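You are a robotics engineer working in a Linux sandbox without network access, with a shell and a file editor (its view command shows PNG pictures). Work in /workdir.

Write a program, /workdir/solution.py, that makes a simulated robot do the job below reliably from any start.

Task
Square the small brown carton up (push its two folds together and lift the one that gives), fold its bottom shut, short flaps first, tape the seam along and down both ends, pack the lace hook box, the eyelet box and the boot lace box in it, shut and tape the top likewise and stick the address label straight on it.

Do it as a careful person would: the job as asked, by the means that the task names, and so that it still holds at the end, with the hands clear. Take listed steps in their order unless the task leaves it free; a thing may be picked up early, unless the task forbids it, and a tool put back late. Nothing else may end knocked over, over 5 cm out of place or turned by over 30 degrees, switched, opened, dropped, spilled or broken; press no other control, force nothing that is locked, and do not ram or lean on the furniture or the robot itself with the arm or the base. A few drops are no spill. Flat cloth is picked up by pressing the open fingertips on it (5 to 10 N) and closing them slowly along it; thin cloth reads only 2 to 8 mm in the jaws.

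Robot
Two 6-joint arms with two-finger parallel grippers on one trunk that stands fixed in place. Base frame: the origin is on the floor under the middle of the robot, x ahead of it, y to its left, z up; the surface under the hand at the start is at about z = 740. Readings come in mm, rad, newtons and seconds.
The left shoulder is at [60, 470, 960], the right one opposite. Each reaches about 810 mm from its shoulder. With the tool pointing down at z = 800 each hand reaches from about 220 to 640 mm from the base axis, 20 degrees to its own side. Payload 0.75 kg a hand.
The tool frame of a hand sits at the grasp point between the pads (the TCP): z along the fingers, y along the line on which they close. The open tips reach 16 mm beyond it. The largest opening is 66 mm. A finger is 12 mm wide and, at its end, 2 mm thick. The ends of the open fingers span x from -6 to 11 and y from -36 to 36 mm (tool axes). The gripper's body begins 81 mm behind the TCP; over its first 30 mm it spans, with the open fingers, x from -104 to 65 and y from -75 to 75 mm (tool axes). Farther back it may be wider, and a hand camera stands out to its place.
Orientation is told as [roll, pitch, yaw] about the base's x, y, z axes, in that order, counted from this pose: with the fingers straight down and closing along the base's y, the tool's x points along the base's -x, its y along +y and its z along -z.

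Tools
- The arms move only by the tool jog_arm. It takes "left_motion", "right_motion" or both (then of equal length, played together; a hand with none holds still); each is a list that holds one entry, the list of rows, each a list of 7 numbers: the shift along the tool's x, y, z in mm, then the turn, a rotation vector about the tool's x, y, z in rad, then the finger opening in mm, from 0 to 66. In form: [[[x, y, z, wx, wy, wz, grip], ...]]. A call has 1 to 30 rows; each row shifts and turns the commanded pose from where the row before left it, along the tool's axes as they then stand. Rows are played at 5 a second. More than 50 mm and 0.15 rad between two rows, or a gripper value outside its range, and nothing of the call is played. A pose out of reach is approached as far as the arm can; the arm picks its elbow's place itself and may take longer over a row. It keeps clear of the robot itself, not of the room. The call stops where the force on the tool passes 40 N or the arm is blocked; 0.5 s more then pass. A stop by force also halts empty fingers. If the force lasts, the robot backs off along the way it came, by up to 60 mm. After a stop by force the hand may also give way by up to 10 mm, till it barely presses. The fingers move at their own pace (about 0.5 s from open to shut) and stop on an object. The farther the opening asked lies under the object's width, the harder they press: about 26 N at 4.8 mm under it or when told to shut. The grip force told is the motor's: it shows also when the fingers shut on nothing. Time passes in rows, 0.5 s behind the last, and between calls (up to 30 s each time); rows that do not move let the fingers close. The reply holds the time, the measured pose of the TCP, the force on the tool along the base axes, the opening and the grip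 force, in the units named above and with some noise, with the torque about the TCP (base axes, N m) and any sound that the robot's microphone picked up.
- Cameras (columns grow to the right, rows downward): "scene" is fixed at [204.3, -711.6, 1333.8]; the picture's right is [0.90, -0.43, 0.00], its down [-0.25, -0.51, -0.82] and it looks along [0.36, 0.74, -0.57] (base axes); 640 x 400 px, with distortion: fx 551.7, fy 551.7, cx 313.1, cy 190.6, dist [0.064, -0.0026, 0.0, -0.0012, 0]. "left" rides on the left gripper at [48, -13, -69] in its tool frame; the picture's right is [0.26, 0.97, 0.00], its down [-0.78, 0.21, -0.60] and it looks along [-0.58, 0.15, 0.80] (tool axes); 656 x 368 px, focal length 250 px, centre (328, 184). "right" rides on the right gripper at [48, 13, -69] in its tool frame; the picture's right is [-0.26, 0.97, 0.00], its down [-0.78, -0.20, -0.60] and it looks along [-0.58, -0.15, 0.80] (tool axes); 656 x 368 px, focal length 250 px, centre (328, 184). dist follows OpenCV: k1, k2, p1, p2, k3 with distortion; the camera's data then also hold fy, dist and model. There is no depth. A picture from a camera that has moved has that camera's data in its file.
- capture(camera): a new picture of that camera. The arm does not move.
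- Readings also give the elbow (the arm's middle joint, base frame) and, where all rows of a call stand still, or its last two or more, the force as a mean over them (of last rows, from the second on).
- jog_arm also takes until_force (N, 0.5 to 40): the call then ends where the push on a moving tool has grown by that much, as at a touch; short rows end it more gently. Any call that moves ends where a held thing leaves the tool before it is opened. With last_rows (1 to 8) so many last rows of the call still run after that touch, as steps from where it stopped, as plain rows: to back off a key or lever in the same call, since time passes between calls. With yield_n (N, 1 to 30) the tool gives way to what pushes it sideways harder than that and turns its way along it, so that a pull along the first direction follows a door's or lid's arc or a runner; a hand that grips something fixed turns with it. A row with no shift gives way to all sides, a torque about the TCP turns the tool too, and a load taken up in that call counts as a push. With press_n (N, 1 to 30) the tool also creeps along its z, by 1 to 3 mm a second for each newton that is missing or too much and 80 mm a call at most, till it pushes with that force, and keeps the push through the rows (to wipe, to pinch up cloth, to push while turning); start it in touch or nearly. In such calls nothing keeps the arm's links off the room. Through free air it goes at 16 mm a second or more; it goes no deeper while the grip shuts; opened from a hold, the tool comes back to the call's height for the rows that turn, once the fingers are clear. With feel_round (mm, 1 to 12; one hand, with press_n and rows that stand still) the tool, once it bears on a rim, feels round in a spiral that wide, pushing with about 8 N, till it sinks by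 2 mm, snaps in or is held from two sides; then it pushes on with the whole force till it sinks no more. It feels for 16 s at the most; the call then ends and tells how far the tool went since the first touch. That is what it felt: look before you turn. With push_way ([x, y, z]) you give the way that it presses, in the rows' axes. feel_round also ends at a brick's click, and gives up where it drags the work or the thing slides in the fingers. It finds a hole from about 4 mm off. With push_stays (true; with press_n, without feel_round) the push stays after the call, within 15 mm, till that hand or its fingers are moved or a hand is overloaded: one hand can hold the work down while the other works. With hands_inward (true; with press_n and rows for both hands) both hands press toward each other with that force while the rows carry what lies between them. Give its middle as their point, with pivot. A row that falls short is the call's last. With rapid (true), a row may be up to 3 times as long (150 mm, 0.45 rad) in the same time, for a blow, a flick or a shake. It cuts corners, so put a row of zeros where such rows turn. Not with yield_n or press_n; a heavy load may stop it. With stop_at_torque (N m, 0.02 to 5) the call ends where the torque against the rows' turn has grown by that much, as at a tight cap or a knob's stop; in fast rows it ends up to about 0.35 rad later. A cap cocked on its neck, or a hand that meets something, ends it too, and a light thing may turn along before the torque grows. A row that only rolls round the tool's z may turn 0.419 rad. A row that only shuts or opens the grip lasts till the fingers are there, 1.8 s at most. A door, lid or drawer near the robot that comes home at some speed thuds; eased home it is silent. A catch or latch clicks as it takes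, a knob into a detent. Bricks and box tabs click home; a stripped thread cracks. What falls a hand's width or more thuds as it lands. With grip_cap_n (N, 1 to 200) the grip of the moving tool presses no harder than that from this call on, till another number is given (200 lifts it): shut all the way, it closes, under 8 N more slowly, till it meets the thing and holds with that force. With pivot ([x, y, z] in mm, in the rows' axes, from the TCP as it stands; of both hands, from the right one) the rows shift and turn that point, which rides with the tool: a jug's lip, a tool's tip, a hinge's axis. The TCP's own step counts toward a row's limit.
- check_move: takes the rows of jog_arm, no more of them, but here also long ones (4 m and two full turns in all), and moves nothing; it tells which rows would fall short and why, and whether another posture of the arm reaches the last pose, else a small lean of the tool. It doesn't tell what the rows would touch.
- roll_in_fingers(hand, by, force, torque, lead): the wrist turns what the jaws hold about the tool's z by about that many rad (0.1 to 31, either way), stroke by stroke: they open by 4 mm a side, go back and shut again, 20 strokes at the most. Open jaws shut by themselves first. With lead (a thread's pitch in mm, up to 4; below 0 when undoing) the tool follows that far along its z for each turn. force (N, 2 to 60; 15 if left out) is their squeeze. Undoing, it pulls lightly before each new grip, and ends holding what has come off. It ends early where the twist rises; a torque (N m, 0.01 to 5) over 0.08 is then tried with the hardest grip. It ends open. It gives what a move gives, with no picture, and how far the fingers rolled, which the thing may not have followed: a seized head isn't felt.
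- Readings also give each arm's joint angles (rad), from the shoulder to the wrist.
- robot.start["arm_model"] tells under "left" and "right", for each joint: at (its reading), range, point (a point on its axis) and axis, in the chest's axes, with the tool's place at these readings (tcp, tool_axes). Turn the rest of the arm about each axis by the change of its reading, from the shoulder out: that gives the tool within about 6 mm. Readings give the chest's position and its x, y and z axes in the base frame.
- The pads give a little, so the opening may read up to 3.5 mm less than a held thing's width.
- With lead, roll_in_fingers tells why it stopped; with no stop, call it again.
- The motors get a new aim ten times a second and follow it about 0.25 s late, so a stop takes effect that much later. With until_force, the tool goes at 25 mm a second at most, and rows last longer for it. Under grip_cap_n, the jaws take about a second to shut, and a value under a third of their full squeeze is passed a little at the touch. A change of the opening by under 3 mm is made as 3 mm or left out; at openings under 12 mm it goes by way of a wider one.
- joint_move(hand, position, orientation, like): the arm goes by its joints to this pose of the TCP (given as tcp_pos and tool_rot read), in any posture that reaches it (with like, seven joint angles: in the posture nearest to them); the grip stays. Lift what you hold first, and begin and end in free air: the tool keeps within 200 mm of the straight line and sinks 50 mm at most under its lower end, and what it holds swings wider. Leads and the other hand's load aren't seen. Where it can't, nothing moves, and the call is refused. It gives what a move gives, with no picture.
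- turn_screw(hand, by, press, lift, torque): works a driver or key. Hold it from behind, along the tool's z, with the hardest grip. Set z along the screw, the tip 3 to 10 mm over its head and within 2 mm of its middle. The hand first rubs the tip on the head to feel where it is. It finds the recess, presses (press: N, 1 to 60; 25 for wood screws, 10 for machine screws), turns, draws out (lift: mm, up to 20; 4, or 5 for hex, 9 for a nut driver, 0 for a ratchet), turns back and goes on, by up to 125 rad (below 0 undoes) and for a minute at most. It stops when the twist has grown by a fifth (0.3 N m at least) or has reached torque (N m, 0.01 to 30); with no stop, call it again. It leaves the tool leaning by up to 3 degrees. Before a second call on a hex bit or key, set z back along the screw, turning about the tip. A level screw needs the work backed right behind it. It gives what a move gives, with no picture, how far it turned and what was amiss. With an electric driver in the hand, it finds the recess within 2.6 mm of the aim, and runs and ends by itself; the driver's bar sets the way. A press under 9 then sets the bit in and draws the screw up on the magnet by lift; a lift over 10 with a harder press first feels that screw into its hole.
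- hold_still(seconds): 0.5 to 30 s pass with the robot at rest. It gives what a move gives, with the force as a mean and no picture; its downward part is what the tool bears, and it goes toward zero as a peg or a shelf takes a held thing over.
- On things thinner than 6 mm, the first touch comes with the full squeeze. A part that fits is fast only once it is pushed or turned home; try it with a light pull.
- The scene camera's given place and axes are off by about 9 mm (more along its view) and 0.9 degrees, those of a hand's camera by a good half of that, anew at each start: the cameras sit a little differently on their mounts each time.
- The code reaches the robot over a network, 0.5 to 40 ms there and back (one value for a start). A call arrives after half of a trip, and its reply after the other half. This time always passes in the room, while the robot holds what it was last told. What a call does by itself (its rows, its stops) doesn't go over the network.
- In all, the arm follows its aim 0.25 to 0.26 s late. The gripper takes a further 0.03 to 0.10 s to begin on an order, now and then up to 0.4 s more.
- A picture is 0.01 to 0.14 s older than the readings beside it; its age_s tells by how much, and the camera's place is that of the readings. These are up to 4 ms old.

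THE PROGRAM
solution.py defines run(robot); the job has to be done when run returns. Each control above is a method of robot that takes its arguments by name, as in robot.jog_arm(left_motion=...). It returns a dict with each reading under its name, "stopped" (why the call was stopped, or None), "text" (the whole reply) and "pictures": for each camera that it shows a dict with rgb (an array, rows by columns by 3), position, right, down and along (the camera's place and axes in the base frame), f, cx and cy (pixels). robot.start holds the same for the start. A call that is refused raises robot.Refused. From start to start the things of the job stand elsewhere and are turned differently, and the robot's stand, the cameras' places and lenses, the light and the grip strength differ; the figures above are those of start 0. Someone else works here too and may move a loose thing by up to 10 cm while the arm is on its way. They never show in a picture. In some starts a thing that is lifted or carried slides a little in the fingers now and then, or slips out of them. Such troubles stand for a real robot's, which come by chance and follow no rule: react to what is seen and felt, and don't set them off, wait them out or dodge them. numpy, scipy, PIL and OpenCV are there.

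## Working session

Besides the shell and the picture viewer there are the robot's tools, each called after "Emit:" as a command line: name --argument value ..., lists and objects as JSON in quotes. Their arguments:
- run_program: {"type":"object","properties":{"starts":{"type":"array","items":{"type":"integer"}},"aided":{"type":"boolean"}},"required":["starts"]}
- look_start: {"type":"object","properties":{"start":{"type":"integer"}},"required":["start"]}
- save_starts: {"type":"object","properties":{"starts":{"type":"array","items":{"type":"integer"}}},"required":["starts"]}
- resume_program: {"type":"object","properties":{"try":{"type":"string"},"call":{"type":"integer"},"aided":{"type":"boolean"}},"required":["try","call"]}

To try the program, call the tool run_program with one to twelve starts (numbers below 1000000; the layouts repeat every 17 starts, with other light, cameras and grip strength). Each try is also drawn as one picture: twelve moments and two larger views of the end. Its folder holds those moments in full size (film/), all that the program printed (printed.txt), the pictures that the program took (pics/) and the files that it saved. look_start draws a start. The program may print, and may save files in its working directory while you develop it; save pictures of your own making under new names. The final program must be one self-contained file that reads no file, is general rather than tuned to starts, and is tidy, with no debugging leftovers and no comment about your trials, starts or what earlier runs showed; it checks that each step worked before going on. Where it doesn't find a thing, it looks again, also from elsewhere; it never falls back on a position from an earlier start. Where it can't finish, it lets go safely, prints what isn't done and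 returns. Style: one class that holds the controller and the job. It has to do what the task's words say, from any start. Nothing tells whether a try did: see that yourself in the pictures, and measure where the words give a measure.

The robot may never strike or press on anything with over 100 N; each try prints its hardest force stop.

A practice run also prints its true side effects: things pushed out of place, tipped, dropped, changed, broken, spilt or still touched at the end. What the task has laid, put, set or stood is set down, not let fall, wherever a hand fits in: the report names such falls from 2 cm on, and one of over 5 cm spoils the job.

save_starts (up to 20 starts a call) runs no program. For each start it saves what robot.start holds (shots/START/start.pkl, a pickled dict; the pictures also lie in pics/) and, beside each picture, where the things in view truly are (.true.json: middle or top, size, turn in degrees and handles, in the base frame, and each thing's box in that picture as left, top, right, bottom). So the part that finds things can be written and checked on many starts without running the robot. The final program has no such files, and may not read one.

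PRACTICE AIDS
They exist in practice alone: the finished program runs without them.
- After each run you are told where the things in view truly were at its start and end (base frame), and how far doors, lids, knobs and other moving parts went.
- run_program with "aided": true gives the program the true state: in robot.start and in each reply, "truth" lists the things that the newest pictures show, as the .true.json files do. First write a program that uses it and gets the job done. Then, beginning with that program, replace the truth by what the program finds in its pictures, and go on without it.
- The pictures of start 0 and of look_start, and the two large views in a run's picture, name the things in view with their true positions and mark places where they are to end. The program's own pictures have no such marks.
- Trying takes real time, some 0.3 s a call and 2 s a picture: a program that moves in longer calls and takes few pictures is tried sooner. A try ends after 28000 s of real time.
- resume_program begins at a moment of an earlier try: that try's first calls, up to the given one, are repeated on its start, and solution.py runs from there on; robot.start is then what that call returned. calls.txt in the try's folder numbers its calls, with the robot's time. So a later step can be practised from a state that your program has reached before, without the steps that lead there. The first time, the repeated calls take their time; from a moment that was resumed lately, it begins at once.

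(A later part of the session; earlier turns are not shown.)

```bash
cd /workdir; cat src/10_head.py src/20_motion.py
```

```text
"""Square up, shut, tape, fill and label the small brown carton.

Lengths are in mm and forces in N. Joint angles are in rad, all other angles in degrees. A pose is a tuple
(position, axes) or (position, axes, force that the tool is to exert), in the base frame.
"""
from contextlib import suppress
from functools import partial
from itertools import product
from types import SimpleNamespace as Record

import cv2
import numpy as np
from scipy.ndimage import map_coordinates
from scipy.optimize import least_squares
from scipy.spatial.transform import Rotation

X, Y, Z = np.eye(3)
TABLE = 740.0

# The arms: shoulder, upper arm, forearm and hand, with six joints each.
SIDE = {'left': -1, 'right': 1}
UPPER_ARM, ELBOW_OFFSET, FOREARM, HAND = np.hypot(300, 60), np.arctan2(60, 300), 300.0, 200.0
JOINT_LOW = np.array([-3.054, -1.815, 0.035, -3.054, -1.8326, -3.054])
JOINT_HIGH = np.array([3.054, 1.2217, 3.1067, 3.054, 2.199, 3.054])
JOINT_STEP = np.array([0.08, 0.08, 0.08, 0.13, 0.13, 0.14])
STIFFNESS = np.array([280, 240, 350, 55, 120, 14.0])  # N m per rad
FRICTION = np.array([3.3, 9, 8, 4.4, 5, 3.4]) / 1000  # rad by which a moving joint trails
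SAG = np.array([0, 2.8, 1.4, 8, 2.5, 0]) / 1000  # rad per N m of the arm's own weight
DOWN = np.diag([-1.0, 1, -1])
FINGERTIP = np.array([3, 0, 17.0])

# Spheres (x, y, z, radius) in tool axes that cover a finger and the rest of the hand.
FINGER_SPHERES = np.array([[3, 2, 12, 6], [2, 4, 0, 9], [1, 6, -15, 13], [0, 6, -32, 19], [0, 6, -52, 25]], float)
HAND_SPHERES = np.array([[0, y, -85, 21] for y in (-58, -30, 0, 30, 58)] + [
    [54, 12, -82, 16], [54, -12, -82, 16], [32, 0, -98, 19], [-55, 0, -118, 25], [-92, 8, -119, 29],
    [-92, -8, -119, 29], [-10, 0, -120, 35], [-10, 0, -157, 35]], float)

# Places (middle, half size) that the arms keep out of: table, own base and mast, leaflet and wall.
ROOM = [((400, 0, TABLE - 200), (900, 1500, 200)), ((-40, 0, 650), (200, 900, 192)), ((-200, 0, 1200), (220, 200, 600)),
        ((820, -190, 900), (200, 230, 200)), ((920, 0, 1000), (200, 1500, 600))]

# Colours as (log red/green, log blue/green), counted from those of the green mat.
COLOURS = {'mat': [(0, 0)], 'card': [(0.42, -0.175)], 'white': [(0.21, 0.16)], 'red': [(1.15, 0.03)],
           'amber': [(0.54, -0.45), (0.66, -0.75)], 'yellow': [(0.44, -1.15), (0.42, -0.75)], 'green': [(-0.32, -0.36)],
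           'blue': [(-0.12, 0.58)], 'cloth': [(0.85, -0.3)]}

# The carton's half length, half width and half height between its creases, its flaps and its card.
LONG, SHORT, HIGH, FLAP, CARD = 100.0, 70.0, 50.5, 70.0, 3.5
GOODS = {'lace hook box': ('blue', (80, 50, 35)), 'eyelet box': ('yellow', (70, 50, 32)),
         'boot lace box': ('green', (115, 44, 30))}
# Where the carton is best worked on (x, y, yaw), and how far it may be placed off that.
FOLDING_SPOT, BOTTOM_SPOT, TURNED_SPOT, TOP_SPOT = (350, -185, 92), (366, -183, 34), (368, -185, 25), (362, -180, 52)
SHIFTS = sorted(product(range(-150, 151, 15), repeat=2), key=lambda shift: np.hypot(*shift))
BOARD, LABEL, FEEDER = (140, 250, 9), (114, 76, 0.4), (118, 120, 75)

# Where the goods go in the carton (see by_carton), their lean on the way in, and the grasp's dip and offset.
STOWAGE = {'lace hook box': Record(along=-32, across=17, depth=94.5, lean=10, grasp=(66, 20)),
           'eyelet box': Record(along=33, across=19, depth=94.5, lean=-10, grasp=(66, 18)),
           'boot lace box': Record(along=0, across=0, depth=60.5, lean=0, grasp=(76, 22))}
LABEL_GRASPS = list(product((40, 30, 48), (20, 28), (90, -90)))

# How a short flap is creased: the opening, and the leading fingertip's place inside and above the flap's crease.
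CREASING = [(12, -34, 53), (21, 4, 56), (36, 26, 49), (51, 42, 35), (66, 52, 17), (66, 53, -31)]

# Ways to set the hands at the lying carton, in order of liking.
STOPS = list(product((0, 15, -15, 30, -30, 45, -45), (46, 54), (90, -90)))
ROLLS = [(90,), (-90,)]
RAISINGS = [(heading, dip, early) for heading, dip in product((0, 20, -20, 35), (12, 20, 27)) for early in (0.3, 0.8)]

# The tape gun in its own axes: x from handle to nose, z along the axle of the roll.
GUN_ROLL, GUN_ROLLER, GUN_GRIP = np.array([33.5, 7, 0]), np.array([141.5, -50.5, 0]), np.array([-71, -17.5, -3])
GUN_WEIGHT, GUN_DROOP = 4.9, 5.3


# ---------------------------------------------------------------------------------------------------- geometry

def unit(v):
    return np.asarray(v, float) / np.linalg.norm(v)


def level(azimuth):
    """The level direction at this angle from x."""
    return np.array([np.cos(np.radians(azimuth)), np.sin(np.radians(azimuth)), 0])


def bearing(v):
    return np.degrees(np.arctan2(v[1], v[0]))


def wrap(angle, period=360):
    return (angle + period / 2) % period - period / 2


def blend(a, b, angle):
    """The direction a, turned by the angle toward b."""
    return a * np.cos(np.radians(angle)) + b * np.sin(np.radians(angle))


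def spin(axis, rad):
    """Rotations about base axis 0, 1 or 2, for one angle or an array of them."""
    i, j = (axis + 1) % 3, (axis + 2) % 3
    m = np.zeros(np.shape(rad) + (3, 3))
    m[..., axis, axis] = 1
    m[..., i, i] = m[..., j, j] = np.cos(rad)
    m[..., j, i], m[..., i, j] = np.sin(rad), -np.sin(rad)
    return m


def turn(vector):
    """The rotation with this rotation vector."""
    return Rotation.from_rotvec(np.radians(vector)).as_matrix()


def yawed(angle):
    return spin(2, np.radians(angle))


def rotvec(axes):
    return Rotation.from_matrix(axes).as_rotvec()


def frame(z, x):
    """Tool axes with this z, and with x as near to the given direction as can be."""
    y = unit(np.cross(z, x))
    return np.c_[np.cross(y, unit(z)), y, unit(z)]


def pointing(azimuth, dip, roll=0):
    """Tool axes that point this way and this far under level; at roll 0 the hand's camera is underneath."""
    return yawed(azimuth) @ spin(1, np.radians(dip - 90)) @ DOWN @ yawed(roll)


def tip_at(point, axes, tip=FINGERTIP):
    """The pose that puts a point of the tool at a point of the room."""
    return point - axes @ tip, axes


def shifted(pose, by):
    return (pose[0] + by, *pose[1:])


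def relative(place, pose):
    """A pose, told in the axes of a place."""
    return place[1].T @ (pose[0] - place[0]), place[1].T @ pose[1]


def absolute(place, pose):
    """A pose that is told in the axes of a place, told in the base frame."""
    return place[0] + place[1] @ pose[0], place[1] @ pose[1]


def between(a, b, step=25, twist=7):
    """Poses on the straight way from a to b, without a."""
    w = rotvec(b[1] @ a[1].T)
    n = int(max(np.linalg.norm(b[0] - a[0]) / step, np.degrees(np.linalg.norm(w)) / twist)) + 1
    return divide(a, b, n)


def divide(a, b, n):
    t = np.arange(1, n + 1)[:, None] / n
    return list(zip(a[0] + (b[0] - a[0]) * t, Rotation.from_rotvec(rotvec(b[1] @ a[1].T) * t).as_matrix() @ a[1]))


# -------------------------------------------------------------------------------------------------- kinematics

def other(hand):
    return 'left' if hand == 'right' else 'right'


def shoulder(hand):
    return np.array([60, -470.0 * SIDE[hand], 960])


def chain(hand, q):
    """Where the links are at joint angles q (one set or many)."""
    s, q = SIDE[hand], np.asarray(q).T
    waist = spin(2, s * q[0])
    fore = waist @ spin(1, q[1] + q[2])
    rolled = fore @ spin(2, s * q[3])
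    axes = rolled @ spin(1, q[4]) @ spin(2, s * q[5])
    elbow = shoulder(hand) + UPPER_ARM * (waist @ spin(1, q[1] + ELBOW_OFFSET))[..., 2]
    wrist = elbow + FOREARM * fore[..., 2]
    hinges = [s * waist[..., 2], waist[..., 1], waist[..., 1], s * fore[..., 2], rolled[..., 1], s * axes[..., 2]]
    return Record(tcp=wrist + HAND * axes[..., 2], axes=axes, elbow=elbow, wrist=wrist, hinges=np.array(hinges))


def forward(hand, q):
    links = chain(hand, q)
    return links.tcp, links.axes


def jacobian(hand, q, point=None):
    """How each joint shifts a point that rides on the tool, and turns the tool."""
    links = chain(hand, q)
    pivots = np.array([shoulder(hand)] * 2 + [links.elbow] + [links.wrist] * 3)
    return np.c_[np.cross(links.hinges, (links.tcp if point is None else point) - pivots), links.hinges].T


def inverse(hand, poses, bend):
    """Joint angles along the poses, with the wrist bent to this side (1 or -1); NaN where they are too far."""
    s, axes = SIDE[hand], np.array([pose[1] for pose in poses])
    d = np.array([pose[0] for pose in poses]) - HAND * axes[..., 2] - shoulder(hand)
    cosine = ((d ** 2).sum(1) - UPPER_ARM ** 2 - FOREARM ** 2) / (2 * UPPER_ARM * FOREARM)
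    elbow = np.arccos(np.where(np.abs(cosine) <= 1, cosine, np.nan))
    waist = np.arctan2(d[:, 1], d[:, 0])
    upper = (np.arctan2(np.hypot(d[:, 0], d[:, 1]), d[:, 2])
             - np.arctan2(FOREARM * np.sin(elbow), UPPER_ARM + FOREARM * np.cos(elbow)))
    m = (spin(2, waist) @ spin(1, upper + elbow)).transpose(0, 2, 1) @ axes
    first = np.unwrap(np.arctan2(bend * m[:, 1, 2], bend * m[:, 0, 2]))
    last = np.unwrap(np.arctan2(bend * m[:, 2, 1], -bend * m[:, 2, 0]))
    return np.c_[s * waist, upper - ELBOW_OFFSET, elbow + ELBOW_OFFSET, s * first,
                 bend * np.arccos(np.clip(m[:, 2, 2], -1, 1)), s * last]


def joint_line(a, b):
    """Small joint steps from a to b."""
    return np.linspace(a, b, int(np.abs((b - a) / JOINT_STEP).max()) + 2)[1:]


def give(hand, q, sense, loads):
    """How far beyond q to aim the soft joints, for friction in this sense, weight, and loads (point, force)."""
    links = chain(hand, q)

    def torque(point, force):
        return jacobian(hand, q, point)[:3].T @ force / 1000

    weight = torque(links.wrist + links.axes @ [-15, 0, 90], 9 * Z)
    weight[:3] += torque((links.elbow + links.wrist) / 2, 9 * Z)[:3]
    weight[:2] += torque((links.elbow + shoulder(hand)) / 2, 8 * Z)[:2]
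    friction = FRICTION + [0, 0.0013 * abs(weight[1]), 0, 0, 0, 0]
    load = sum(torque(links.tcp + links.axes @ point, force) for point, force in loads)
    return sense * friction + weight * SAG + load / STIFFNESS


# ------------------------------------------------------------------------- shapes: lists of convex sets of points

CORNERS = np.array(list(product((0, 1), repeat=3)), float)


def brick(low, high):
    return low + CORNERS * np.subtract(high, low)


def block(size, shift=0):
    """A box that stands on the origin, or this far along x from it."""
    return brick((shift - size[0] / 2, -size[1] / 2, 0), (shift + size[0] / 2, size[1] / 2, size[2]))


def drum(middle, radius, low, high):
    return np.array([middle + radius * level(a) + Z * z for a in range(0, 360, 15) for z in (low, high)])


def placed(parts, origin, axes):
    return [origin + part @ axes.T for part in parts]


def dots(parts):
    """Points spread over the edges and faces of the parts."""
    points = np.vstack([(part[:, None] * t + part * (1 - t)).reshape(-1, 3) for part in parts for t in (0.25, 0.5)])
    return points[np.unique(np.round(points / 12) @ [1e6, 1e3, 1], return_index=True)[1]]


def gaps(points, boxes):
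    """The distance from each point to the nearest box (middles, half sizes, axes); below 0 inside one."""
    middles, halves, axes = boxes
    beyond = np.abs(points[..., None, :, :] @ axes - middles[:, None] @ axes) - halves[:, None]
    return (np.linalg.norm(np.maximum(beyond, 0), axis=-1) + np.minimum(beyond.max(-1), 0)).min(-2)


def tube(skew, upper, lower):
    """The carton about its middle, long sides along x; flaps are listed from the -y side, anticlockwise."""
    corners = [X * LONG * a + level(skew) * SHORT * b for a, b in ((-1, -1), (1, -1), (1, 1), (-1, 1), (-1, -1))]
    parts = []
    for i, (a, b) in enumerate(zip(corners, corners[1:])):
        along, high = unit(b - a), HIGH - CARD * (i % 2)
        out = np.cross(along, Z)
        parts.append(a - Z * high + CORNERS @ [b - a, out * CARD, Z * 2 * high])
        for up, angle in ((Z, upper[i]), (-Z, lower[i])):
            edges = [b - a - 3 * along, blend(up, -out, angle) * FLAP, blend(out, up, angle) * CARD]
            parts.append(a + 1.5 * along + up * high + CORNERS @ edges)
    return parts


def lying_carton(at):
    """at: x, y and yaw of the wall on the table, and the angle to which the carton is open."""
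    middle = np.r_[at[:2], TABLE + CARD] + blend(level(at[2]), Z, at[3]) * SHORT
    return placed(tube(at[3], [0] * 4, [0] * 4), middle, yawed(at[2]) @ np.c_[X, Z, -Y])


def upturned_carton(at):
    """at: x, y, yaw, the angle of the corners, and the angles of the four flaps on top; it stands on the others."""
    return placed(tube(at[3], at[4:8], [0] * 4), np.r_[at[:2], TABLE + FLAP + HIGH], yawed(at[2]))


def upright_carton(at):
    return placed(tube(at[3], at[4:8], [90] * 4), np.r_[at[:2], TABLE + CARD + HIGH - 1], yawed(at[2]))


def resting(parts):
    """The shape of a rigid thing that stands level; at: x, y, yaw, z."""
    return lambda at: placed(parts, np.r_[at[:2], at[3]], yawed(at[2]))


GUN_BODY = [brick((-153.5, -27.5, -16), (-26, -10, 14)), drum(GUN_ROLL, 52.5, -24, 24),
            brick((-40, -63, -29), (153, 0, 27))]


class Slipped(RuntimeError):
    """What the fingers held has left them."""


class CartonPacker:
    """The controller of both arms, the cameras, and the job."""

    def __init__(self, robot):
        self.robot, self.reply, self.heard = robot, robot.start, ''
        self.random = np.random.default_rng(0)
        self.things, self.mat_colour = {}, {}
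        self.nominal = {}
        self.mount = {camera: np.zeros(6) for camera in ('scene', *SIDE)}
        self.arm = {hand: Record(offset=np.zeros(6), grip=66.0, tip=FINGERTIP, held=None, loads=[],
                                 spheres=np.zeros((0, 4))) for hand in SIDE}
        for hand in SIDE:
            self.resync(hand)

    # ------------------------------------------------------------------------------------------------ readings

    def call(self, control, **arguments):
        self.reply = getattr(self.robot, control)(**arguments)
        self.heard += ' '.join(line for line in self.reply['text'].split('\n') if 'heard' in line)
        return self.reply

    def read_pose(self, hand):
        axes = Rotation.from_euler('xyz', self.reply[hand + '_tool_rot']).as_matrix() @ DOWN
        return np.array(self.reply[hand + '_tcp_pos']), axes

    def read_joints(self, hand, pose=None):
        """The joint readings, sharpened by the tool's pose, which is told more finely."""
        q = np.delete(self.reply[hand + '_joint angles'], 2)
        (p, axes), (read_p, read_axes) = forward(hand, q), pose or self.read_pose(hand)
        weight = 1 / np.repeat([0.15, 0.0005], 3)
        error = np.r_[read_p - p, rotvec(read_axes @ axes.T)] * weight
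        system = np.vstack([jacobian(hand, q) * weight[:, None], np.eye(6) / 0.002])
        return q + np.linalg.lstsq(system, np.r_[error, np.zeros(6)], rcond=None)[0]

    def joints(self, hand):
        return self.read_joints(hand) + self.arm[hand].offset
< truncated lines 348-362 >
...hand):
        return self.reply[hand + '_width']

    # -------------------------------------------------------------------------------------------------- motion

    def resync(self, hand):
        """Go on from where the arm is, as the robot does after a stop."""
        arm = self.arm[hand]
        arm.command, arm.goal, arm.adrift = self.read_pose(hand), self.joints(hand), True
        arm.sense, arm.bias, arm.push = np.zeros(6), np.zeros(6), np.zeros(3)

    def order(self, hand, q):
        """Take q as the arm's goal, and give the joint angles to command for it."""
        arm = self.arm[hand]
        arm.sense, arm.goal = np.clip(arm.sense + (q - arm.goal) / 0.004, -1, 1), q
        return q - arm.offset + arm.bias + give(hand, q, arm.sense, [(arm.tip, arm.push)] + arm.loads)

    def anchor(self, hand, q):
        """Go to q by an absolute move, after which the commanded pose is known exactly."""
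        arm = self.arm[hand]
        arm.bias = np.zeros(6)
        command = self.order(hand, q)
        arm.command, arm.adrift = forward(hand, command), False
        try:
            self.call('joint_move', hand=hand, position=arm.command[0].tolist(), like=np.insert(command, 2, 0).tolist(),
                      orientation=Rotation.from_matrix(arm.command[1] @ DOWN).as_euler('xyz').tolist())
        except self.robot.Refused:
            self.resync(hand)

    def follow(self, paths, pushes=None):
        """Play equally long joint paths, with the force that each tool is to exert at each step."""
        rows = {hand: [] for hand in paths}
        for i in range(len(next(iter(paths.values())))):
            ends = {}
            for hand, path in paths.items():
                if pushes:
                    self.arm[hand].push = pushes[hand][i]
                ends[hand] = forward(hand, self.order(hand, path[i]))
            count = max(len(between(self.arm[hand].command, end, 48, 8.3)) for hand, end in ends.items())
            for hand, end in ends.items():
                arm = self.arm[hand]
                for p, axes in divide(arm.command, end, count):
                    back = arm.command[1].T
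                    rows[hand].append(np.r_[back @ (p - arm.command[0]), rotvec(back @ axes), arm.grip].tolist())
                    arm.command = p, axes
        for first in range(0, len(rows[hand]), 30):
            reply = self.call('jog_arm', **{hand + '_motion': [rows[hand][first:first + 30]] for hand in rows})
            if reply['stopped'] or 'out of reach' in reply['text']:
                for hand in SIDE if 'measured one' in reply['text'] else rows:
                    self.resync(hand)
                cause = reply['stopped'] or 'out of reach'
                raise (Slipped if 'left the tool' in cause else RuntimeError)(f'the move was stopped ({cause})')

    def play(self, **poses):
        """Pass through equally long lists of poses."""
        paths = {}
        for hand, way in poses.items():
            now = self.arm[hand].goal
            paths[hand] = path = inverse(hand, way, np.sign(now[4]))
            if not (self.reserve(hand, path).min() > 0 and np.abs(np.diff([now, *path], axis=0)).max() < 0.9):
                raise RuntimeError(f'the {hand} arm cannot reach its place')
        self.follow(paths, {hand: [pose[2] if len(pose) > 2 else np.zeros(3) for pose in way]
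                            for hand, way in poses.items()})

    def move(self, step=25, rows=1, **targets):
        """Go straight to the poses, by at most this step a row, and change the push evenly on the way."""
        count = max(rows, *(len(between(self.aim(hand), pose, step)) for hand, pose in targets.items()))
        ways = {}
        for hand, pose in targets.items():
            pushes = np.linspace(self.arm[hand].push, pose[2] if len(pose) > 2 else np.zeros(3), count + 1)[1:]
            ways[hand] = [(*at, push) for at, push in zip(divide(self.aim(hand), pose, count), pushes)]
        self.play(**ways)

    def nudge(self, hand, by, step=25):
        self.move(step, **{hand: shifted(self.aim(hand), by)})

    def settle(self, *hands, within=1.5):
        """In free air: trim the command till the joints are at their goal."""
        for _ in range(3):
            errors = {hand: self.arm[hand].goal - self.joints(hand) for hand in hands}
            off = [hand for hand in hands if np.linalg.norm(self.miss(hand)) > within or np.abs(errors[hand]).max() > 0.012]
            if not off:
                return
            for hand in off:
                arm, error = self.arm[hand], errors[hand]
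                large = np.abs(error) > within / 1000
                arm.bias = np.clip(arm.bias + 0.8 * error * large, -0.05, 0.05)
                arm.sense = np.where(large, arm.sense + 0.7 * (np.sign(error) - arm.sense), arm.sense)
            self.follow({hand: [self.arm[hand].goal] for hand in off})

    def set_down(self, hand, rest, above=20):
        """From this far above a pose, lower the hand till its load stands, or a little below the pose."""
        self.move(15, **{hand: shifted(rest, above * Z)})
        self.settle(hand)
        for height in range(above - 8, -6, -4):
            self.move(4, **{hand: shifted(rest, height * Z)})
            if self.miss(hand)[2] > 5:
                return self.move(4, **{hand: shifted(rest, (height + 3) * Z)})

    def fingers(self, hand, opening):
        """Open or shut the fingers, and give the width at which they end."""
        self.arm[hand].grip = float(opening)
        with suppress(Slipped):
            self.follow({hand: [self.arm[hand].goal] * 4})
        return self.width(hand)

    def wait(self, seconds):
        return self.call('hold_still', seconds=seconds)

    # ------------------------------------------------------------------------------------------------ planning

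    def spheres(self, hand, path, opening):
        """Middles and radii of spheres that cover the arm (the first ten), its hand and its load along a path."""
        links = chain(hand, path)
        finger = FINGER_SPHERES + [0, opening / 2, 0, 0]
        local = np.vstack([finger, finger * [1, -1, 1, 1], HAND_SPHERES, self.arm[hand].spheres])
        upper = [shoulder(hand) + (links.elbow - shoulder(hand)) * t for t in (0, 0.33, 0.66, 1)]
        fore = [links.elbow + (links.wrist - links.elbow) * t for t in (0.2, 0.4, 0.55, 0.7, 0.85, 1)]
        carried = links.tcp[:, None] + local[:, :3] @ links.axes.transpose(0, 2, 1)
        return np.concatenate([np.stack(upper + fore, 1), carried], 1), np.r_[62, [42] * 3, [35] * 6, local[:, 3]]

    def obstacles(self, ignore=()):
        """Upright boxes (middles, half sizes, axes) round the room's fixtures and the parts of all known things."""
        boxes = [(middle, half, np.eye(3)) for middle, half in ROOM['table' in ignore:]]
        for name, thing in self.things.items():
            if name not in ignore:
                axes = yawed(thing.at[2])
                for part in (thing.bulk or thing.shape)(thing.at):
                    low, high = (part @ axes).min(0), (part @ axes).max(0)
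                    boxes.append((axes @ (low + high) / 2, (high - low) / 2, axes))
        arms = {hand: self.spheres(hand, arm.goal[None], arm.grip) for hand, arm in self.arm.items()
                if hand not in ignore}
        return Record(boxes=[np.array(column) for column in zip(*boxes)], arms=arms)

    def reserve(self, hand, path):
        """At each step of a path, by how much the joint that is nearest to a limit could still turn."""
        readings = path - self.arm[hand].offset
        return np.minimum(readings - JOINT_LOW, JOINT_HIGH - readings).min(1)

    def room(self, hand, path, obstacles, opening=None):
        """The clearance at each step of a joint path; nearness to a joint's limit counts as want of room."""
        points, radii = self.spheres(hand, path, self.arm[hand].grip if opening is None else opening)
        rooms = [(gaps(points[:, 2:], obstacles.boxes) - radii[2:]).min(1)]

        def apart(a, a_radii, b, b_radii):
            return (np.linalg.norm(a[:, :, None] - b[:, None], axis=3) - a_radii[:, None] - b_radii).min((1, 2))

        rooms += [apart(points, radii, *arm) for name, arm in obstacles.arms.items() if name != hand]
        rooms.append(apart(points[:, 10:], radii[10:], points[:, :7], radii[:7]))
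        rooms.append(300 * self.reserve(hand, path) - 8)
        stretch = np.linalg.norm(points[:, 9] - shoulder(hand), axis=1)
        rooms += [stretch - 125, 2 * (602 - stretch)]
        return np.nan_to_num(np.min(rooms, 0), nan=-1000)

    def leeway(self, name, parts, fixtures=True):
        """How far these parts of a thing keep from the other things, the room's fixtures and the table's edge."""
        points, boxes = dots(parts), self.obstacles((name, *SIDE)).boxes
        room = gaps(points, [column[1 if fixtures else len(ROOM):] for column in boxes]).min()
        return min(room, points[:, 0].min() - 185) if fixtures else room

    def choose(self, hand, options, ignore=(), opening=None, enough=12):
        """Of (choice, poses) in order of liking, the first that has room all along, else the roomiest.

        Gives the choice, the joint angles for its first pose, and its least room.
        """
        obstacles, best = self.obstacles(ignore), Record(room=-np.inf)
        for choice, poses in options:
            way = poses[:1] + [pose for a, b in zip(poses, poses[1:]) for pose in between(a, b)]
            paths = [inverse(hand, way, bend) for bend in (1, -1)]
            for path in sorted(paths, key=lambda path: np.abs(path[:, [3, 5]]).max(0).sum()):
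                if self.reserve(hand, path).min() > 0:
                    room = min(self.room(hand, path, obstacles, opening).min(), 200 * np.abs(path[:, 4]).min() - 25)
                    if room > best.room + 2:
                        best = Record(choice=choice, start=path[0], end=path[-1], room=room)
                    if best.room >= enough:
                        return best
        return best

    def prepare(self, hand, options, ignore=(), opening=None, enough=12):
        """Choose among the options and go to the first pose of the chosen one."""
        best = self.choose(hand, options, ignore, opening, enough)
        if best.room < -3:
            raise RuntimeError(f'there is no room for the {hand} hand')
        self.travel(hand, best.start, opening)
        return best.choice

    def route(self, hand, goal, opening, first=0, margin=18):
        """A joint path to the goal that keeps clear of everything: straight, or by way of random detours."""
        start, obstacles = self.arm[hand].goal, self.obstacles()
        ends = self.room(hand, np.array([start, goal]), obstacles, opening)
        found = []
        for attempt in range(first, 900):
            if found and (attempt == 1 or attempt > 60):
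                break
            vias = self.detour(hand, start, goal, attempt)
            path = np.vstack([joint_line(a, b) for a, b in zip([start] + vias, vias + [goal])])
            if (found and len(path) >= len(found[-1])) or (first and not vias):
                continue
            steps = np.arange(len(path))
            need = np.minimum(margin - attempt / 70, np.minimum(ends[0] + steps, ends[1] + steps[::-1]) - 1)
            if (self.room(hand, path, obstacles, opening) >= need).all():
                found.append(path)
        if not found:
            raise RuntimeError(f'there is no free way for the {hand} arm')
        return found[-1]

    def detour(self, hand, start, goal, attempt):
        """Via points for a route: none at first, then above its ends and off its middle, ever farther."""
        if attempt == 0:
            return []
        scale, vias = min(1.0, 0.3 + attempt / 200), []
        for q in (start, goal):
            lift = (Z + self.random.normal(0, 0.4, 3)) * self.random.uniform(0, 220) * scale
            vias.append(inverse(hand, [shifted(forward(hand, q), lift)], np.sign(q[4]))[0])
        middle = (vias[0] + vias[1]) / 2 + scale * self.random.normal([0, -0.3, 0, 0, 0, 0], [0.3, 0.4, 0.4, 1, 1, 1])
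        return [via for via in (vias[0], middle, vias[1]) if self.random.random() < 0.6 and np.isfinite(via).all()]

    def travel(self, hand, goal, opening=None):
        """Go to these joint angles round all that is in the way, and set the fingers meanwhile."""
        arm = self.arm[hand]
        for attempt in range(4):
            path = self.route(hand, goal, max(arm.grip, opening or 0), attempt)
            if arm.adrift and self.room(hand, arm.goal[None], self.obstacles())[0] > 15:
                self.anchor(hand, path[0])
            arm.grip = arm.grip if opening is None else float(opening)
            arm.bias, arm.push = np.zeros(6), np.zeros(3)
            try:
                self.sweep(hand, np.vstack([path, goal]))
            except RuntimeError as trouble:
                if 'out of reach' not in str(trouble):
                    raise
            if np.abs(self.joints(hand) - goal).max() < 0.2 and not (attempt == 0 and arm.adrift):
                return
            self.resync(hand)
        raise RuntimeError(f'the {hand} arm did not get to its place')

    def sweep(self, hand, path):
        """Follow a joint path; where the wrist is nearly straight, rows are ambiguous, so go by the joints there."""
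        straight = np.abs(np.r_[self.arm[hand].goal[4], path[:, 4]]) < 0.17
        straight = straight[1:] | straight[:-1]
        for part in np.split(np.arange(len(path)), np.flatnonzero(np.diff(straight)) + 1):
            if straight[part[0]]:
                for i in part[::-5][::-1]:
                    self.anchor(hand, path[i])
            else:
                self.follow({hand: path[part]})

    def withdraw(self, hand, distance=110):
        """Draw the hand away from what it is at, by the roomiest straight way."""
        pose, obstacles, bend = self.aim(hand), self.obstacles(), np.sign(self.arm[hand].goal[4])
        ways = [divide(pose, shifted(pose, distance * unit(up * Z - back * pose[1][:, 2])), 6)
                for up, back in ((1, 0), (1, 1), (0, 1))]
        rooms = [np.minimum(self.room(hand, inverse(hand, way, bend), obstacles), 20).sum() for way in ways]
        self.play(**{hand: ways[np.argmax(rooms)]})

    def park(self, hand):
        """Take a hand out of the way, high up on its own side and out of the scene camera's line of sight."""
        spots = np.array([[waist, lean, elbow, 0, 1.2, 0] for waist in (0, -0.4, -0.8)
                          for lean, elbow in ((-0.45, 1.9), (-1.0, 2.4))])
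        sight = np.linspace(self.nominal['scene'][0], (400, -150, 820), 20)
        off_sight = np.linalg.norm(self.spheres(hand, spots, 66)[0][:, 3:, None] - sight, axis=3).min((1, 2))
        merit = np.minimum(off_sight, 170) + 10 * np.minimum(self.room(hand, spots, self.obstacles()), 30)
        self.travel(hand, spots[merit.argmax()])
```

```bash
cd /workdir; tail -15 src/10_head.py; head -20 src/20_motion.py; cat src/30_vision.py src/40_survey.py
```

```text
    """at: x, y, yaw, the angle of the corners, and the angles of the four flaps on top; it stands on the others."""
    return placed(tube(at[3], at[4:8], [0] * 4), np.r_[at[:2], TABLE + FLAP + HIGH], yawed(at[2]))


def upright_carton(at):
    return placed(tube(at[3], at[4:8], [90] * 4), np.r_[at[:2], TABLE + CARD + HIGH - 1], yawed(at[2]))


def resting(parts):
    """The shape of a rigid thing that stands level; at: x, y, yaw, z."""
    return lambda at: placed(parts, np.r_[at[:2], at[3]], yawed(at[2]))


GUN_BODY = [brick((-153.5, -27.5, -16), (-26, -10, 14)), drum(GUN_ROLL, 52.5, -24, 24),
            brick((-40, -63, -29), (153, 0, 27))]


class Slipped(RuntimeError):
    """What the fingers held has left them."""


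class CartonPacker:
    """The controller of both arms, the cameras, and the job."""

    def __init__(self, robot):
        self.robot, self.reply, self.heard = robot, robot.start, ''
        self.random = np.random.default_rng(0)
        self.things, self.mat_colour = {}, {}
        self.nominal = {}
        self.mount = {camera: np.zeros(6) for camera in ('scene', *SIDE)}
        self.arm = {hand: Record(offset=np.zeros(6), grip=66.0, tip=FINGERTIP, held=None, loads=[],
                                 spheres=np.zeros((0, 4))) for hand in SIDE}
        for hand in SIDE:
            self.resync(hand)


    # -------------------------------------------------------------------------------------------------- pictures

    def snap(self, camera):
        """A new picture, freed of distortion and of the camera's colour cast."""
        picture = self.robot.capture(camera=camera)['pictures'][camera]
        rgb = picture['rgb']
        place = picture['position'], np.c_[picture['right'], picture['down'], picture['along']]
        view = Record(camera=camera, f=picture['f'], centre=np.array([picture['cx'], picture['cy']]), scores={},
                      weight=1.0 if camera in SIDE else 0.35)
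        if 'dist' in picture:
            matrix = np.array([[view.f, 0, picture['cx']], [0, picture['fy'], picture['cy']], [0, 0, 1]])
            rgb = cv2.undistort(rgb, matrix, np.array(picture['dist']), None, matrix * [1, view.f / picture['fy'], 1])
        if camera in SIDE:
            p, axes = self.read_pose(camera)
            point, turned = self.nominal.setdefault(camera, (axes.T @ (place[0] - p), axes.T @ place[1]))
            view.q = self.read_joints(camera, tip_at(place[0], place[1] @ turned.T, point))
        self.nominal.setdefault(camera, place)
        smooth = cv2.GaussianBlur(rgb.astype(np.float32), (0, 0), 0.8) + 4
        view.chroma, view.bright = np.log(smooth[..., [0, 2]] / smooth[..., [1]]), smooth.max(2)
        mat = (view.chroma[..., 0] < -0.1) & (view.chroma[..., 1] < 0.05) & (view.bright > 60) & (view.bright < 250)
        known = self.mat_colour.setdefault(camera, [])
        view.white = 1.2 * np.median(view.bright[mat]) if mat.mean() > 0.03 else 190
        if mat.mean() > 0.03:
            known.append(np.median(view.chroma[mat], 0))
        view.chroma -= np.median(known, 0) if known else (-0.25, -0.2)
        return view

    def lens(self, view):
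        """Where the camera truly was, and its axes."""
        mount, (p, axes) = self.mount[view.camera], self.nominal[view.camera]
        p, axes = p + mount[:3], turn(mount[3:]) @ axes
        if view.camera == 'scene':
            return p, axes
        tcp, tool = forward(view.camera, view.q + self.arm[view.camera].offset)
        return tcp + tool @ p, tool @ axes

    @staticmethod
    def project(view, lens, points):
        local = (points - lens[0]) @ lens[1]
        return view.centre + view.f * local[..., :2] / np.maximum(local[..., 2:], 1)

    @staticmethod
    def evidence(view, colours):
        """For each pixel: 1 where it has one of the colours, -1 where it has not, 0 where the dark robot may be."""
        if colours not in view.scores:
            away = {name: np.min([np.hypot(view.chroma[..., 0] - a, view.chroma[..., 1] - b) for a, b in shades], 0)
                    for name, shades in COLOURS.items()}
            light, score = view.bright / view.white, -1

            def nearness(names):
                own, rest = ([away[name] for name in away if (name in names) == wanted] for wanted in (True, False))
                return np.clip((np.min(rest, 0) - np.min(own, 0)) / 0.25, -1, 1)

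            grey = nearness({'white'})
            if set(colours) - {'white'}:
                score = nearness(set(colours) - {'white'}) * np.clip((view.bright - 32) / 22, 0, 1)
                score *= np.where(grey > 0, np.clip(10 * light - 4.5, 0, 1), 1)
            if 'white' in colours:
                score = np.maximum(score, np.minimum(grey, np.clip((light - 0.92) / 0.2, -1, 1)))
            view.scores[colours] = score.astype(np.float32)
        return view.scores[colours]

    def outlines(self, view, lens, parts):
        """The outline of each part in the picture, and each of its corners as a mix of the part's points."""
        found = []
        for part in parts:
            depth, mix = (part - lens[0]) @ lens[1][:, 2] - 12, np.eye(len(part))
            if depth.min() < 0:
                i, j = np.nonzero((depth[:, None] >= 0) & (depth < 0))
                t = (depth[i] / (depth[i] - depth[j]))[:, None]
                mix = np.vstack([mix[depth >= 0], mix[i] * (1 - t) + mix[j] * t])
            pixels = self.project(view, lens, mix @ part).astype(np.float32)
            hull = cv2.convexHull(pixels, returnPoints=False)[:, 0] if len(mix) else []
            found.append((pixels[hull], mix[hull]))
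        return found

    @staticmethod
    def silhouette(view, outlines):
        mask = np.zeros(view.bright.shape, np.uint8)
        for pixels, _ in outlines:
            if len(pixels):
                cv2.fillConvexPoly(mask, np.round(pixels * 8).astype(np.int32), 1, shift=3)
        return mask

    def share(self, views, colours, parts):
        """Of the pixels in which the parts should show, the share that has the colours."""
        scores = np.concatenate([self.evidence(view, colours)[self.silhouette(
            view, self.outlines(view, self.lens(view), parts)) > 0] for view in views])
        return (scores > 0.3).sum() / max(20, (np.abs(scores) > 0.3).sum())

    def edges(self, view, colours, parts, reach):
        """Pair points on the silhouette's rim with the picture's edges within this many pixels of them."""
        lens, points = self.lens(view), np.vstack(parts)
        outlines, first, mixes, normals = self.outlines(view, lens, parts), 0, [np.zeros((0, len(points)))], [[0, 0]]
        for part, (pixels, mix) in zip(parts, outlines):
            for i in range(len(pixels)):
                side = pixels[i] - pixels[i - 1]
                count = int(min(np.hypot(*side) / 5 + 0.6, 70))
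                t = (np.arange(count)[:, None] + 0.5) / max(count, 1)
                mixes.append(np.zeros((count, len(points))))
                mixes[-1][:, first:first + len(part)] = mix[i - 1] * (1 - t) + mix[i] * t
                normals += [np.array([side[1], -side[0]]) / (np.hypot(*side) + 1e-9)] * count
            first += len(part)
        mix, normal = np.vstack(mixes), np.reshape(normals[1:], (-1, 2))
        pixel = self.project(view, lens, mix @ points)
        rim = map_coordinates(self.silhouette(view, outlines), (pixel + 1.8 * normal).T[::-1], order=0, cval=1) == 0
        mix, normal, pixel = mix[rim], normal[rim], pixel[rim]
        offsets = np.arange(-reach - 3, reach + 3.1, 0.5)
        line = pixel[:, None] + normal[:, None] * offsets[:, None]
        profile = map_coordinates(self.evidence(view, colours), line.T[::-1], order=1).T
        window = np.lib.stride_tricks.sliding_window_view(profile, 13, axis=1)
        inner, outer = window[..., :5].mean(2), window[..., 8:].mean(2)
        fall = np.minimum(inner, -outer)
        best = (fall - 0.25 * np.abs(offsets[6:-6]) / reach - 0.3 * np.abs(window[..., 6])).argmax(1)
        each = np.arange(len(best))
        good = fall[each, best] > 0.4
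        crossing = offsets[6 + best] + 0.25 * np.clip(window[each, best, 2:11].sum(1), -4, 4)
        middle = window[:, window.shape[1] // 2]
        in_sight = good | (np.minimum(np.abs(middle[:, 1]), np.abs(middle[:, 11])) > 0.5)
        return Record(view=view, mix=mix[good], normal=normal[good], in_sight=in_sight.sum(),
                      level=((pixel * normal).sum(1) + crossing)[good])

    def slips(self, edges, parts):
        """By how many pixels the rim of the parts lies off each edge."""
        pixels = self.project(edges.view, self.lens(edges.view), edges.mix @ np.vstack(parts))
        return (pixels * edges.normal).sum(1) - edges.level

    def align(self, views, colours, shape, guess, spread, reaches):
        """Fit a shape's parameters to the edges; gives them, and the share of the rim in sight that lies on one."""
        free, at = np.flatnonzero(spread), np.array(guess, float)
        scale = np.array(spread, float)[free]

        def residuals(values):
            at[free] = values
            parts = shape(at)
            slips = [self.slips(edges, parts) * edges.view.weight / max(1, reach / 5) for edges in paired]
            soft = np.concatenate(slips)
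            return np.r_[np.sign(soft) * np.sqrt(np.log1p(soft ** 2)), 2 * (values - np.take(guess, free)) / scale]

        for reach in reaches:
            paired = [self.edges(view, colours, shape(at), reach) for view in views]
            at[free] = least_squares(residuals, at[free].copy(), x_scale=scale, diff_step=None, max_nfev=12).x
        close = sum((np.abs(self.slips(edges, shape(at))) < 2).sum() * edges.view.weight for edges in paired)
        return at, close / max(25, sum(edges.in_sight * edges.view.weight for edges in paired))

    def climb(self, views, colours, shape, guess, spread):
        """Shift a shape's parameters step by step till it covers as much of its colours as it can."""
        lenses = [self.lens(view) for view in views]

        def cover(at):
            parts = shape(at)
            return sum(view.weight * float(np.vdot(self.evidence(view, colours), self.silhouette(
                view, self.outlines(view, lens, parts)))) for view, lens in zip(views, lenses))

        at, best = np.array(guess, float), cover(guess)
        for size in (1, 0.5, 0.25, 0.12, 0.06):
            for _ in range(8):
                before = best
                for i, sign in product(np.flatnonzero(spread), (1, -1)):
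                    trial = at + np.eye(len(at))[i] * sign * size * spread[i]
                    value = cover(trial)
                    if value > best + 15 * size:
                        at, best = trial, value
                if best == before:
                    break
        return at

    def plan_view(self, views, colours, z):
        """The evidence as it falls on a level plane over the table, in cells of 5 mm; also the cells' places."""
        cells = np.stack(np.meshgrid(np.arange(160, 720, 5.0), np.arange(-800, 520, 5.0), [z], indexing='ij'), 3)[:, :, 0]
        seen = np.array([map_coordinates(self.evidence(view, colours), self.project(
            view, self.lens(view), cells).T[::-1], order=1).T for view in views])
        return seen.sum(0) / np.maximum(np.abs(seen).sum(0), 1), cells

    def scan(self, views, thing):
        """Search the table for the place and yaw at which a thing that shows all the marking colours fits best."""
        z = min(np.vstack(thing.shape(thing.at))[:, 2].max() - 3, TABLE + 80)
        seen, cells = self.plan_view(views, thing.colours, z)
        marked = [np.maximum(self.plan_view(views, (mark,), z)[0], 0) for mark in thing.marks]
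        best = -np.inf, thing.at
        for yaw in thing.yaws:
            inside = np.zeros((121, 121), np.uint8)
            for part in thing.shape(np.r_[0, 0, yaw, thing.at[3:]]):
                cv2.fillConvexPoly(inside, cv2.convexHull(np.round(part[:, 1::-1] / 5 + 60).astype(np.int32)), 1)
            near = cv2.dilate(inside, np.ones((7, 7), np.uint8))
            match = cv2.filter2D(seen, -1, 1.5 * inside - 0.5 * near, borderType=cv2.BORDER_CONSTANT)
            for mark in marked:
                match *= np.minimum(1, cv2.filter2D(mark, -1, near / (0.15 * inside.sum())))
            if match.max() > best[0]:
                best = match.max(), np.r_[cells.reshape(-1, 3)[match.argmax(), :2], yaw, thing.at[3:]]
        return best[1]

    def measure(self, views, thing, guess):
        """Fit a thing to the views, starting from a guess; gives the fit and its support."""
        rough = self.climb(views, thing.colours, thing.shape, guess, thing.spread)
        return self.align(views, thing.colours, thing.shape, rough, thing.spread, (7, 4, 3))

    def vantage(self, hand, target, azimuth, dip, distance, roll=0):
        """The pose from which the hand's camera sees the target in this direction, clear of the fingers."""
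        axes = pointing(azimuth, dip, roll) @ spin(1, np.radians(14))
        return tip_at(target - distance * pointing(azimuth, dip)[:, 2], axes, np.array([48, 13 * SIDE[hand], -69]))

    def peek(self, hand, target, azimuth, dip, distance):
        """A picture of the target from as near to this direction and distance as the arm gets."""
        changes = product((0, 15, -15, 35, -35, 60, -60, 90, -90), (0, 12, -12, 25, -25), (0, 40, -40, 90, 160),
                          (0, 30, -30, 70, -70))
        ranked = sorted(changes, key=lambda change: np.abs(change) @ [1, 1.2, 0.35, 0.5])
        self.prepare(hand, ((None, [self.vantage(hand, target, azimuth + a, dip + b, distance + c, roll)])
                            for a, b, c, roll in ranked), enough=20)
        return self.snap(hand)

    # ---------------------------------------------------------------------------------------------------- survey

    def calibration_poses(self, hand, count):
        """Joint angles, as different from each other as can be, at which the hand's camera sees the flat carton."""
        carton, obstacles, usable = self.things['carton'].at, self.obstacles(), []
        for _ in range(2500):
            target = np.r_[carton[:2], TABLE] + yawed(carton[2]) @ self.random.uniform([-70, -80, 0], [210, 80, 0])
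            pose = self.vantage(hand, target, *self.random.uniform([-180, 35, 200, -180], [180, 90, 430, 180]))
            q = inverse(hand, [pose], self.random.choice([1, -1]))
            if np.isfinite(q).all() and abs(q[0, 4]) > 0.3 and self.room(hand, q, obstacles)[0] > 25:
                usable.append(q[0])
        usable, chosen = np.array(usable), [self.arm[hand].goal]
        for _ in range(count):
            nearest = np.linalg.norm((usable[:, None] - chosen) * [2, 2, 2, 1, 1.5, 1], axis=2).min(1)
            chosen.append(usable[nearest.argmax()])
        for i in range(1, count):
            chosen[i:] = sorted(chosen[i:], key=lambda q: len(joint_line(chosen[i - 1], q)))
        return chosen[1:]

    def calibrate(self, views):
        """Find the joints' offsets and the cameras' mounts from views of the flat carton; gives the fit's support."""
        carton = self.things['carton']

        def shape(values):
            self.mount = dict(zip(self.mount, values[3:21].reshape(3, 6).copy()))
            for hand, offset in zip(SIDE, np.radians(values[21:]).reshape(2, 6)):
                arm = self.arm[hand]
                arm.goal, arm.offset = arm.goal + offset - arm.offset, offset
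            return carton.shape(np.r_[values[:3], carton.at[3]])

        spread = [40, 40, 8] + [15, 15, 15, 1.5, 1.5, 1.5] + [12, 12, 12, 1, 1, 1] * 2 + [2, 1, 1, 5, 5, 5] * 2
        values, support = self.align(views, carton.colours, shape, np.r_[carton.at[:3], np.zeros(30)], spread,
                                     (45, 30, 20, 12, 7, 4, 3))
        shape(values)
        carton.at[:3] = values[:3]
        return support

    def overview(self, hand, spread=0):
        """Pictures of a hand's half of the table, taken from a little elsewhere if a spread is given."""
        side, views = SIDE[hand], []
        for x, y in product((320, 490), [170 if hand == 'left' else -500]):
            target = np.r_[[x, y] + self.random.normal(0, spread, 2), TABLE + 30]
            views.append(self.peek(hand, target, side * self.random.normal(12, spread), 70, 370))
        return views

    def add(self, name, shape, at, marks=(), more=(), spread=(12, 12, 8, 0), yaws=range(-90, 90, 10), bulk=None):
        """Enter a thing: its shape, the parameters of that and their spread, its colours, and what it fills."""
        self.things[name] = Record(shape=shape, at=np.array(at, float), spread=spread, marks=marks, colours=marks + more,
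                                   yaws=yaws, bulk=bulk)
        return self.things[name]

    def recognise(self, name, views, guess):
        """Fit a thing to the views from this guess on, and take the fit if they bear it out."""
        thing = self.things[name]
        at, support = self.measure(views, thing, guess)
        if support > 0.45 and self.share(views, thing.colours, thing.shape(at)) > 0.6:
            thing.at = at
        return thing.at is at

    def find(self, name, views, hand):
        """Search the table for a thing; if these views do not show it well, look again from elsewhere."""
        for attempt in range(4):
            if self.recognise(name, views, self.scan(views, self.things[name])):
                return
            views = self.overview(hand, 40) + (self.overview(other(hand), 40) if attempt else [])
        raise RuntimeError(f'the {name} was not found')

    def refresh(self, name, views, hand):
        """Measure a thing anew, or search for it if it has gone; gives how far it is from where it was thought."""
        thing = self.things[name]
        before = thing.at
        if not self.recognise(name, views, before):
            self.find(name, views, hand)
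        return np.linalg.norm(thing.at[:2] - before[:2]) + 1.5 * abs(wrap(thing.at[2] - before[2], 180))

    def inspect(self, name, *hands, dip=50, distance=380):
        """Measure a thing with these hands' cameras and the scene camera; gives the views."""
        middle, views = np.vstack(self.things[name].shape(self.things[name].at)).mean(0), []
        for hand in hands:
            views.append(self.peek(hand, middle, bearing(middle - shoulder(hand)), dip, distance))
            self.park(hand)
        views.append(self.snap('scene'))
        self.refresh(name, views, hands[0])
        return views

    def reach_for(self, hand, name, way, choices, opening, ignore=()):
        """Go to the start of the best way to a thing, and again as long as it is then seen elsewhere; gives the way."""
        for _ in range(4):
            choice = self.prepare(hand, ((choice, way(*choice)) for choice in choices), (name, *ignore), opening)
            goal = self.arm[hand].goal
            if self.refresh(name, [self.snap(hand)], hand) < 15 and self.arm[hand].goal is goal:
                return way(*choice)
        raise RuntimeError(f'the {name} does not stay in its place')

    def survey(self):
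        """Calibrate on the flat carton, then find everything else."""
        self.add('unknown', resting([block((520, 1400, 85))]), (450, -100, 0, TABLE))
        for camera in self.mount:
            self.snap(camera)
        for hand in SIDE:
            self.park(hand)
        carton = self.add('carton', lying_carton, (400, 0, 0, 2), ('card',), ('amber',), yaws=range(-175, 0, 5))
        for _ in range(3):
            views = [self.snap('scene')]
            self.find('carton', views, 'right')
            for hand in SIDE:
                for q in self.calibration_poses(hand, 11):
                    with suppress(RuntimeError):
                        self.travel(hand, q)
                        views.append(self.snap(hand))
                self.park(hand)
            views.append(self.snap('scene'))
            before, after = (self.measure([view], carton, carton.at)[0] for view in (views[0], views[-1]))
            if np.abs(before - after).max() < 4 and self.calibrate(views[:-1]) > 0.7:
                break
        else:
            raise RuntimeError('the cameras could not be calibrated')
        left, right = self.overview('left') + views[-1:], self.overview('right') + views[-1:]
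        for name, (colour, size) in GOODS.items():
            self.add(name, resting([block(size)]), (400, 0, 0, TABLE + BOARD[2]), (colour, 'white'))
            self.find(name, left, 'left')
        board = self.add('board', resting([block(BOARD)]), (400, 0, 0, TABLE), ('card',))
        board.at = self.measure(left, board, np.r_[self.things['eyelet box'].at[:3], TABLE])[0]
        self.add('label', resting([block(LABEL)]), (400, 0, 0, TABLE + FEEDER[2]), ('white',),
                 bulk=resting([block(LABEL), block(FEEDER, 25) - Z * FEEDER[2]]))
        self.find('label', left, 'left')
        self.add('tape gun', resting(GUN_BODY[:2]), (400, 0, 0, TABLE + 29), ('red', 'amber'), ('cloth',),
                 yaws=range(-180, 180, 10), bulk=resting(GUN_BODY))
        self.find('tape gun', right, 'right')
        del self.things['unknown']
```

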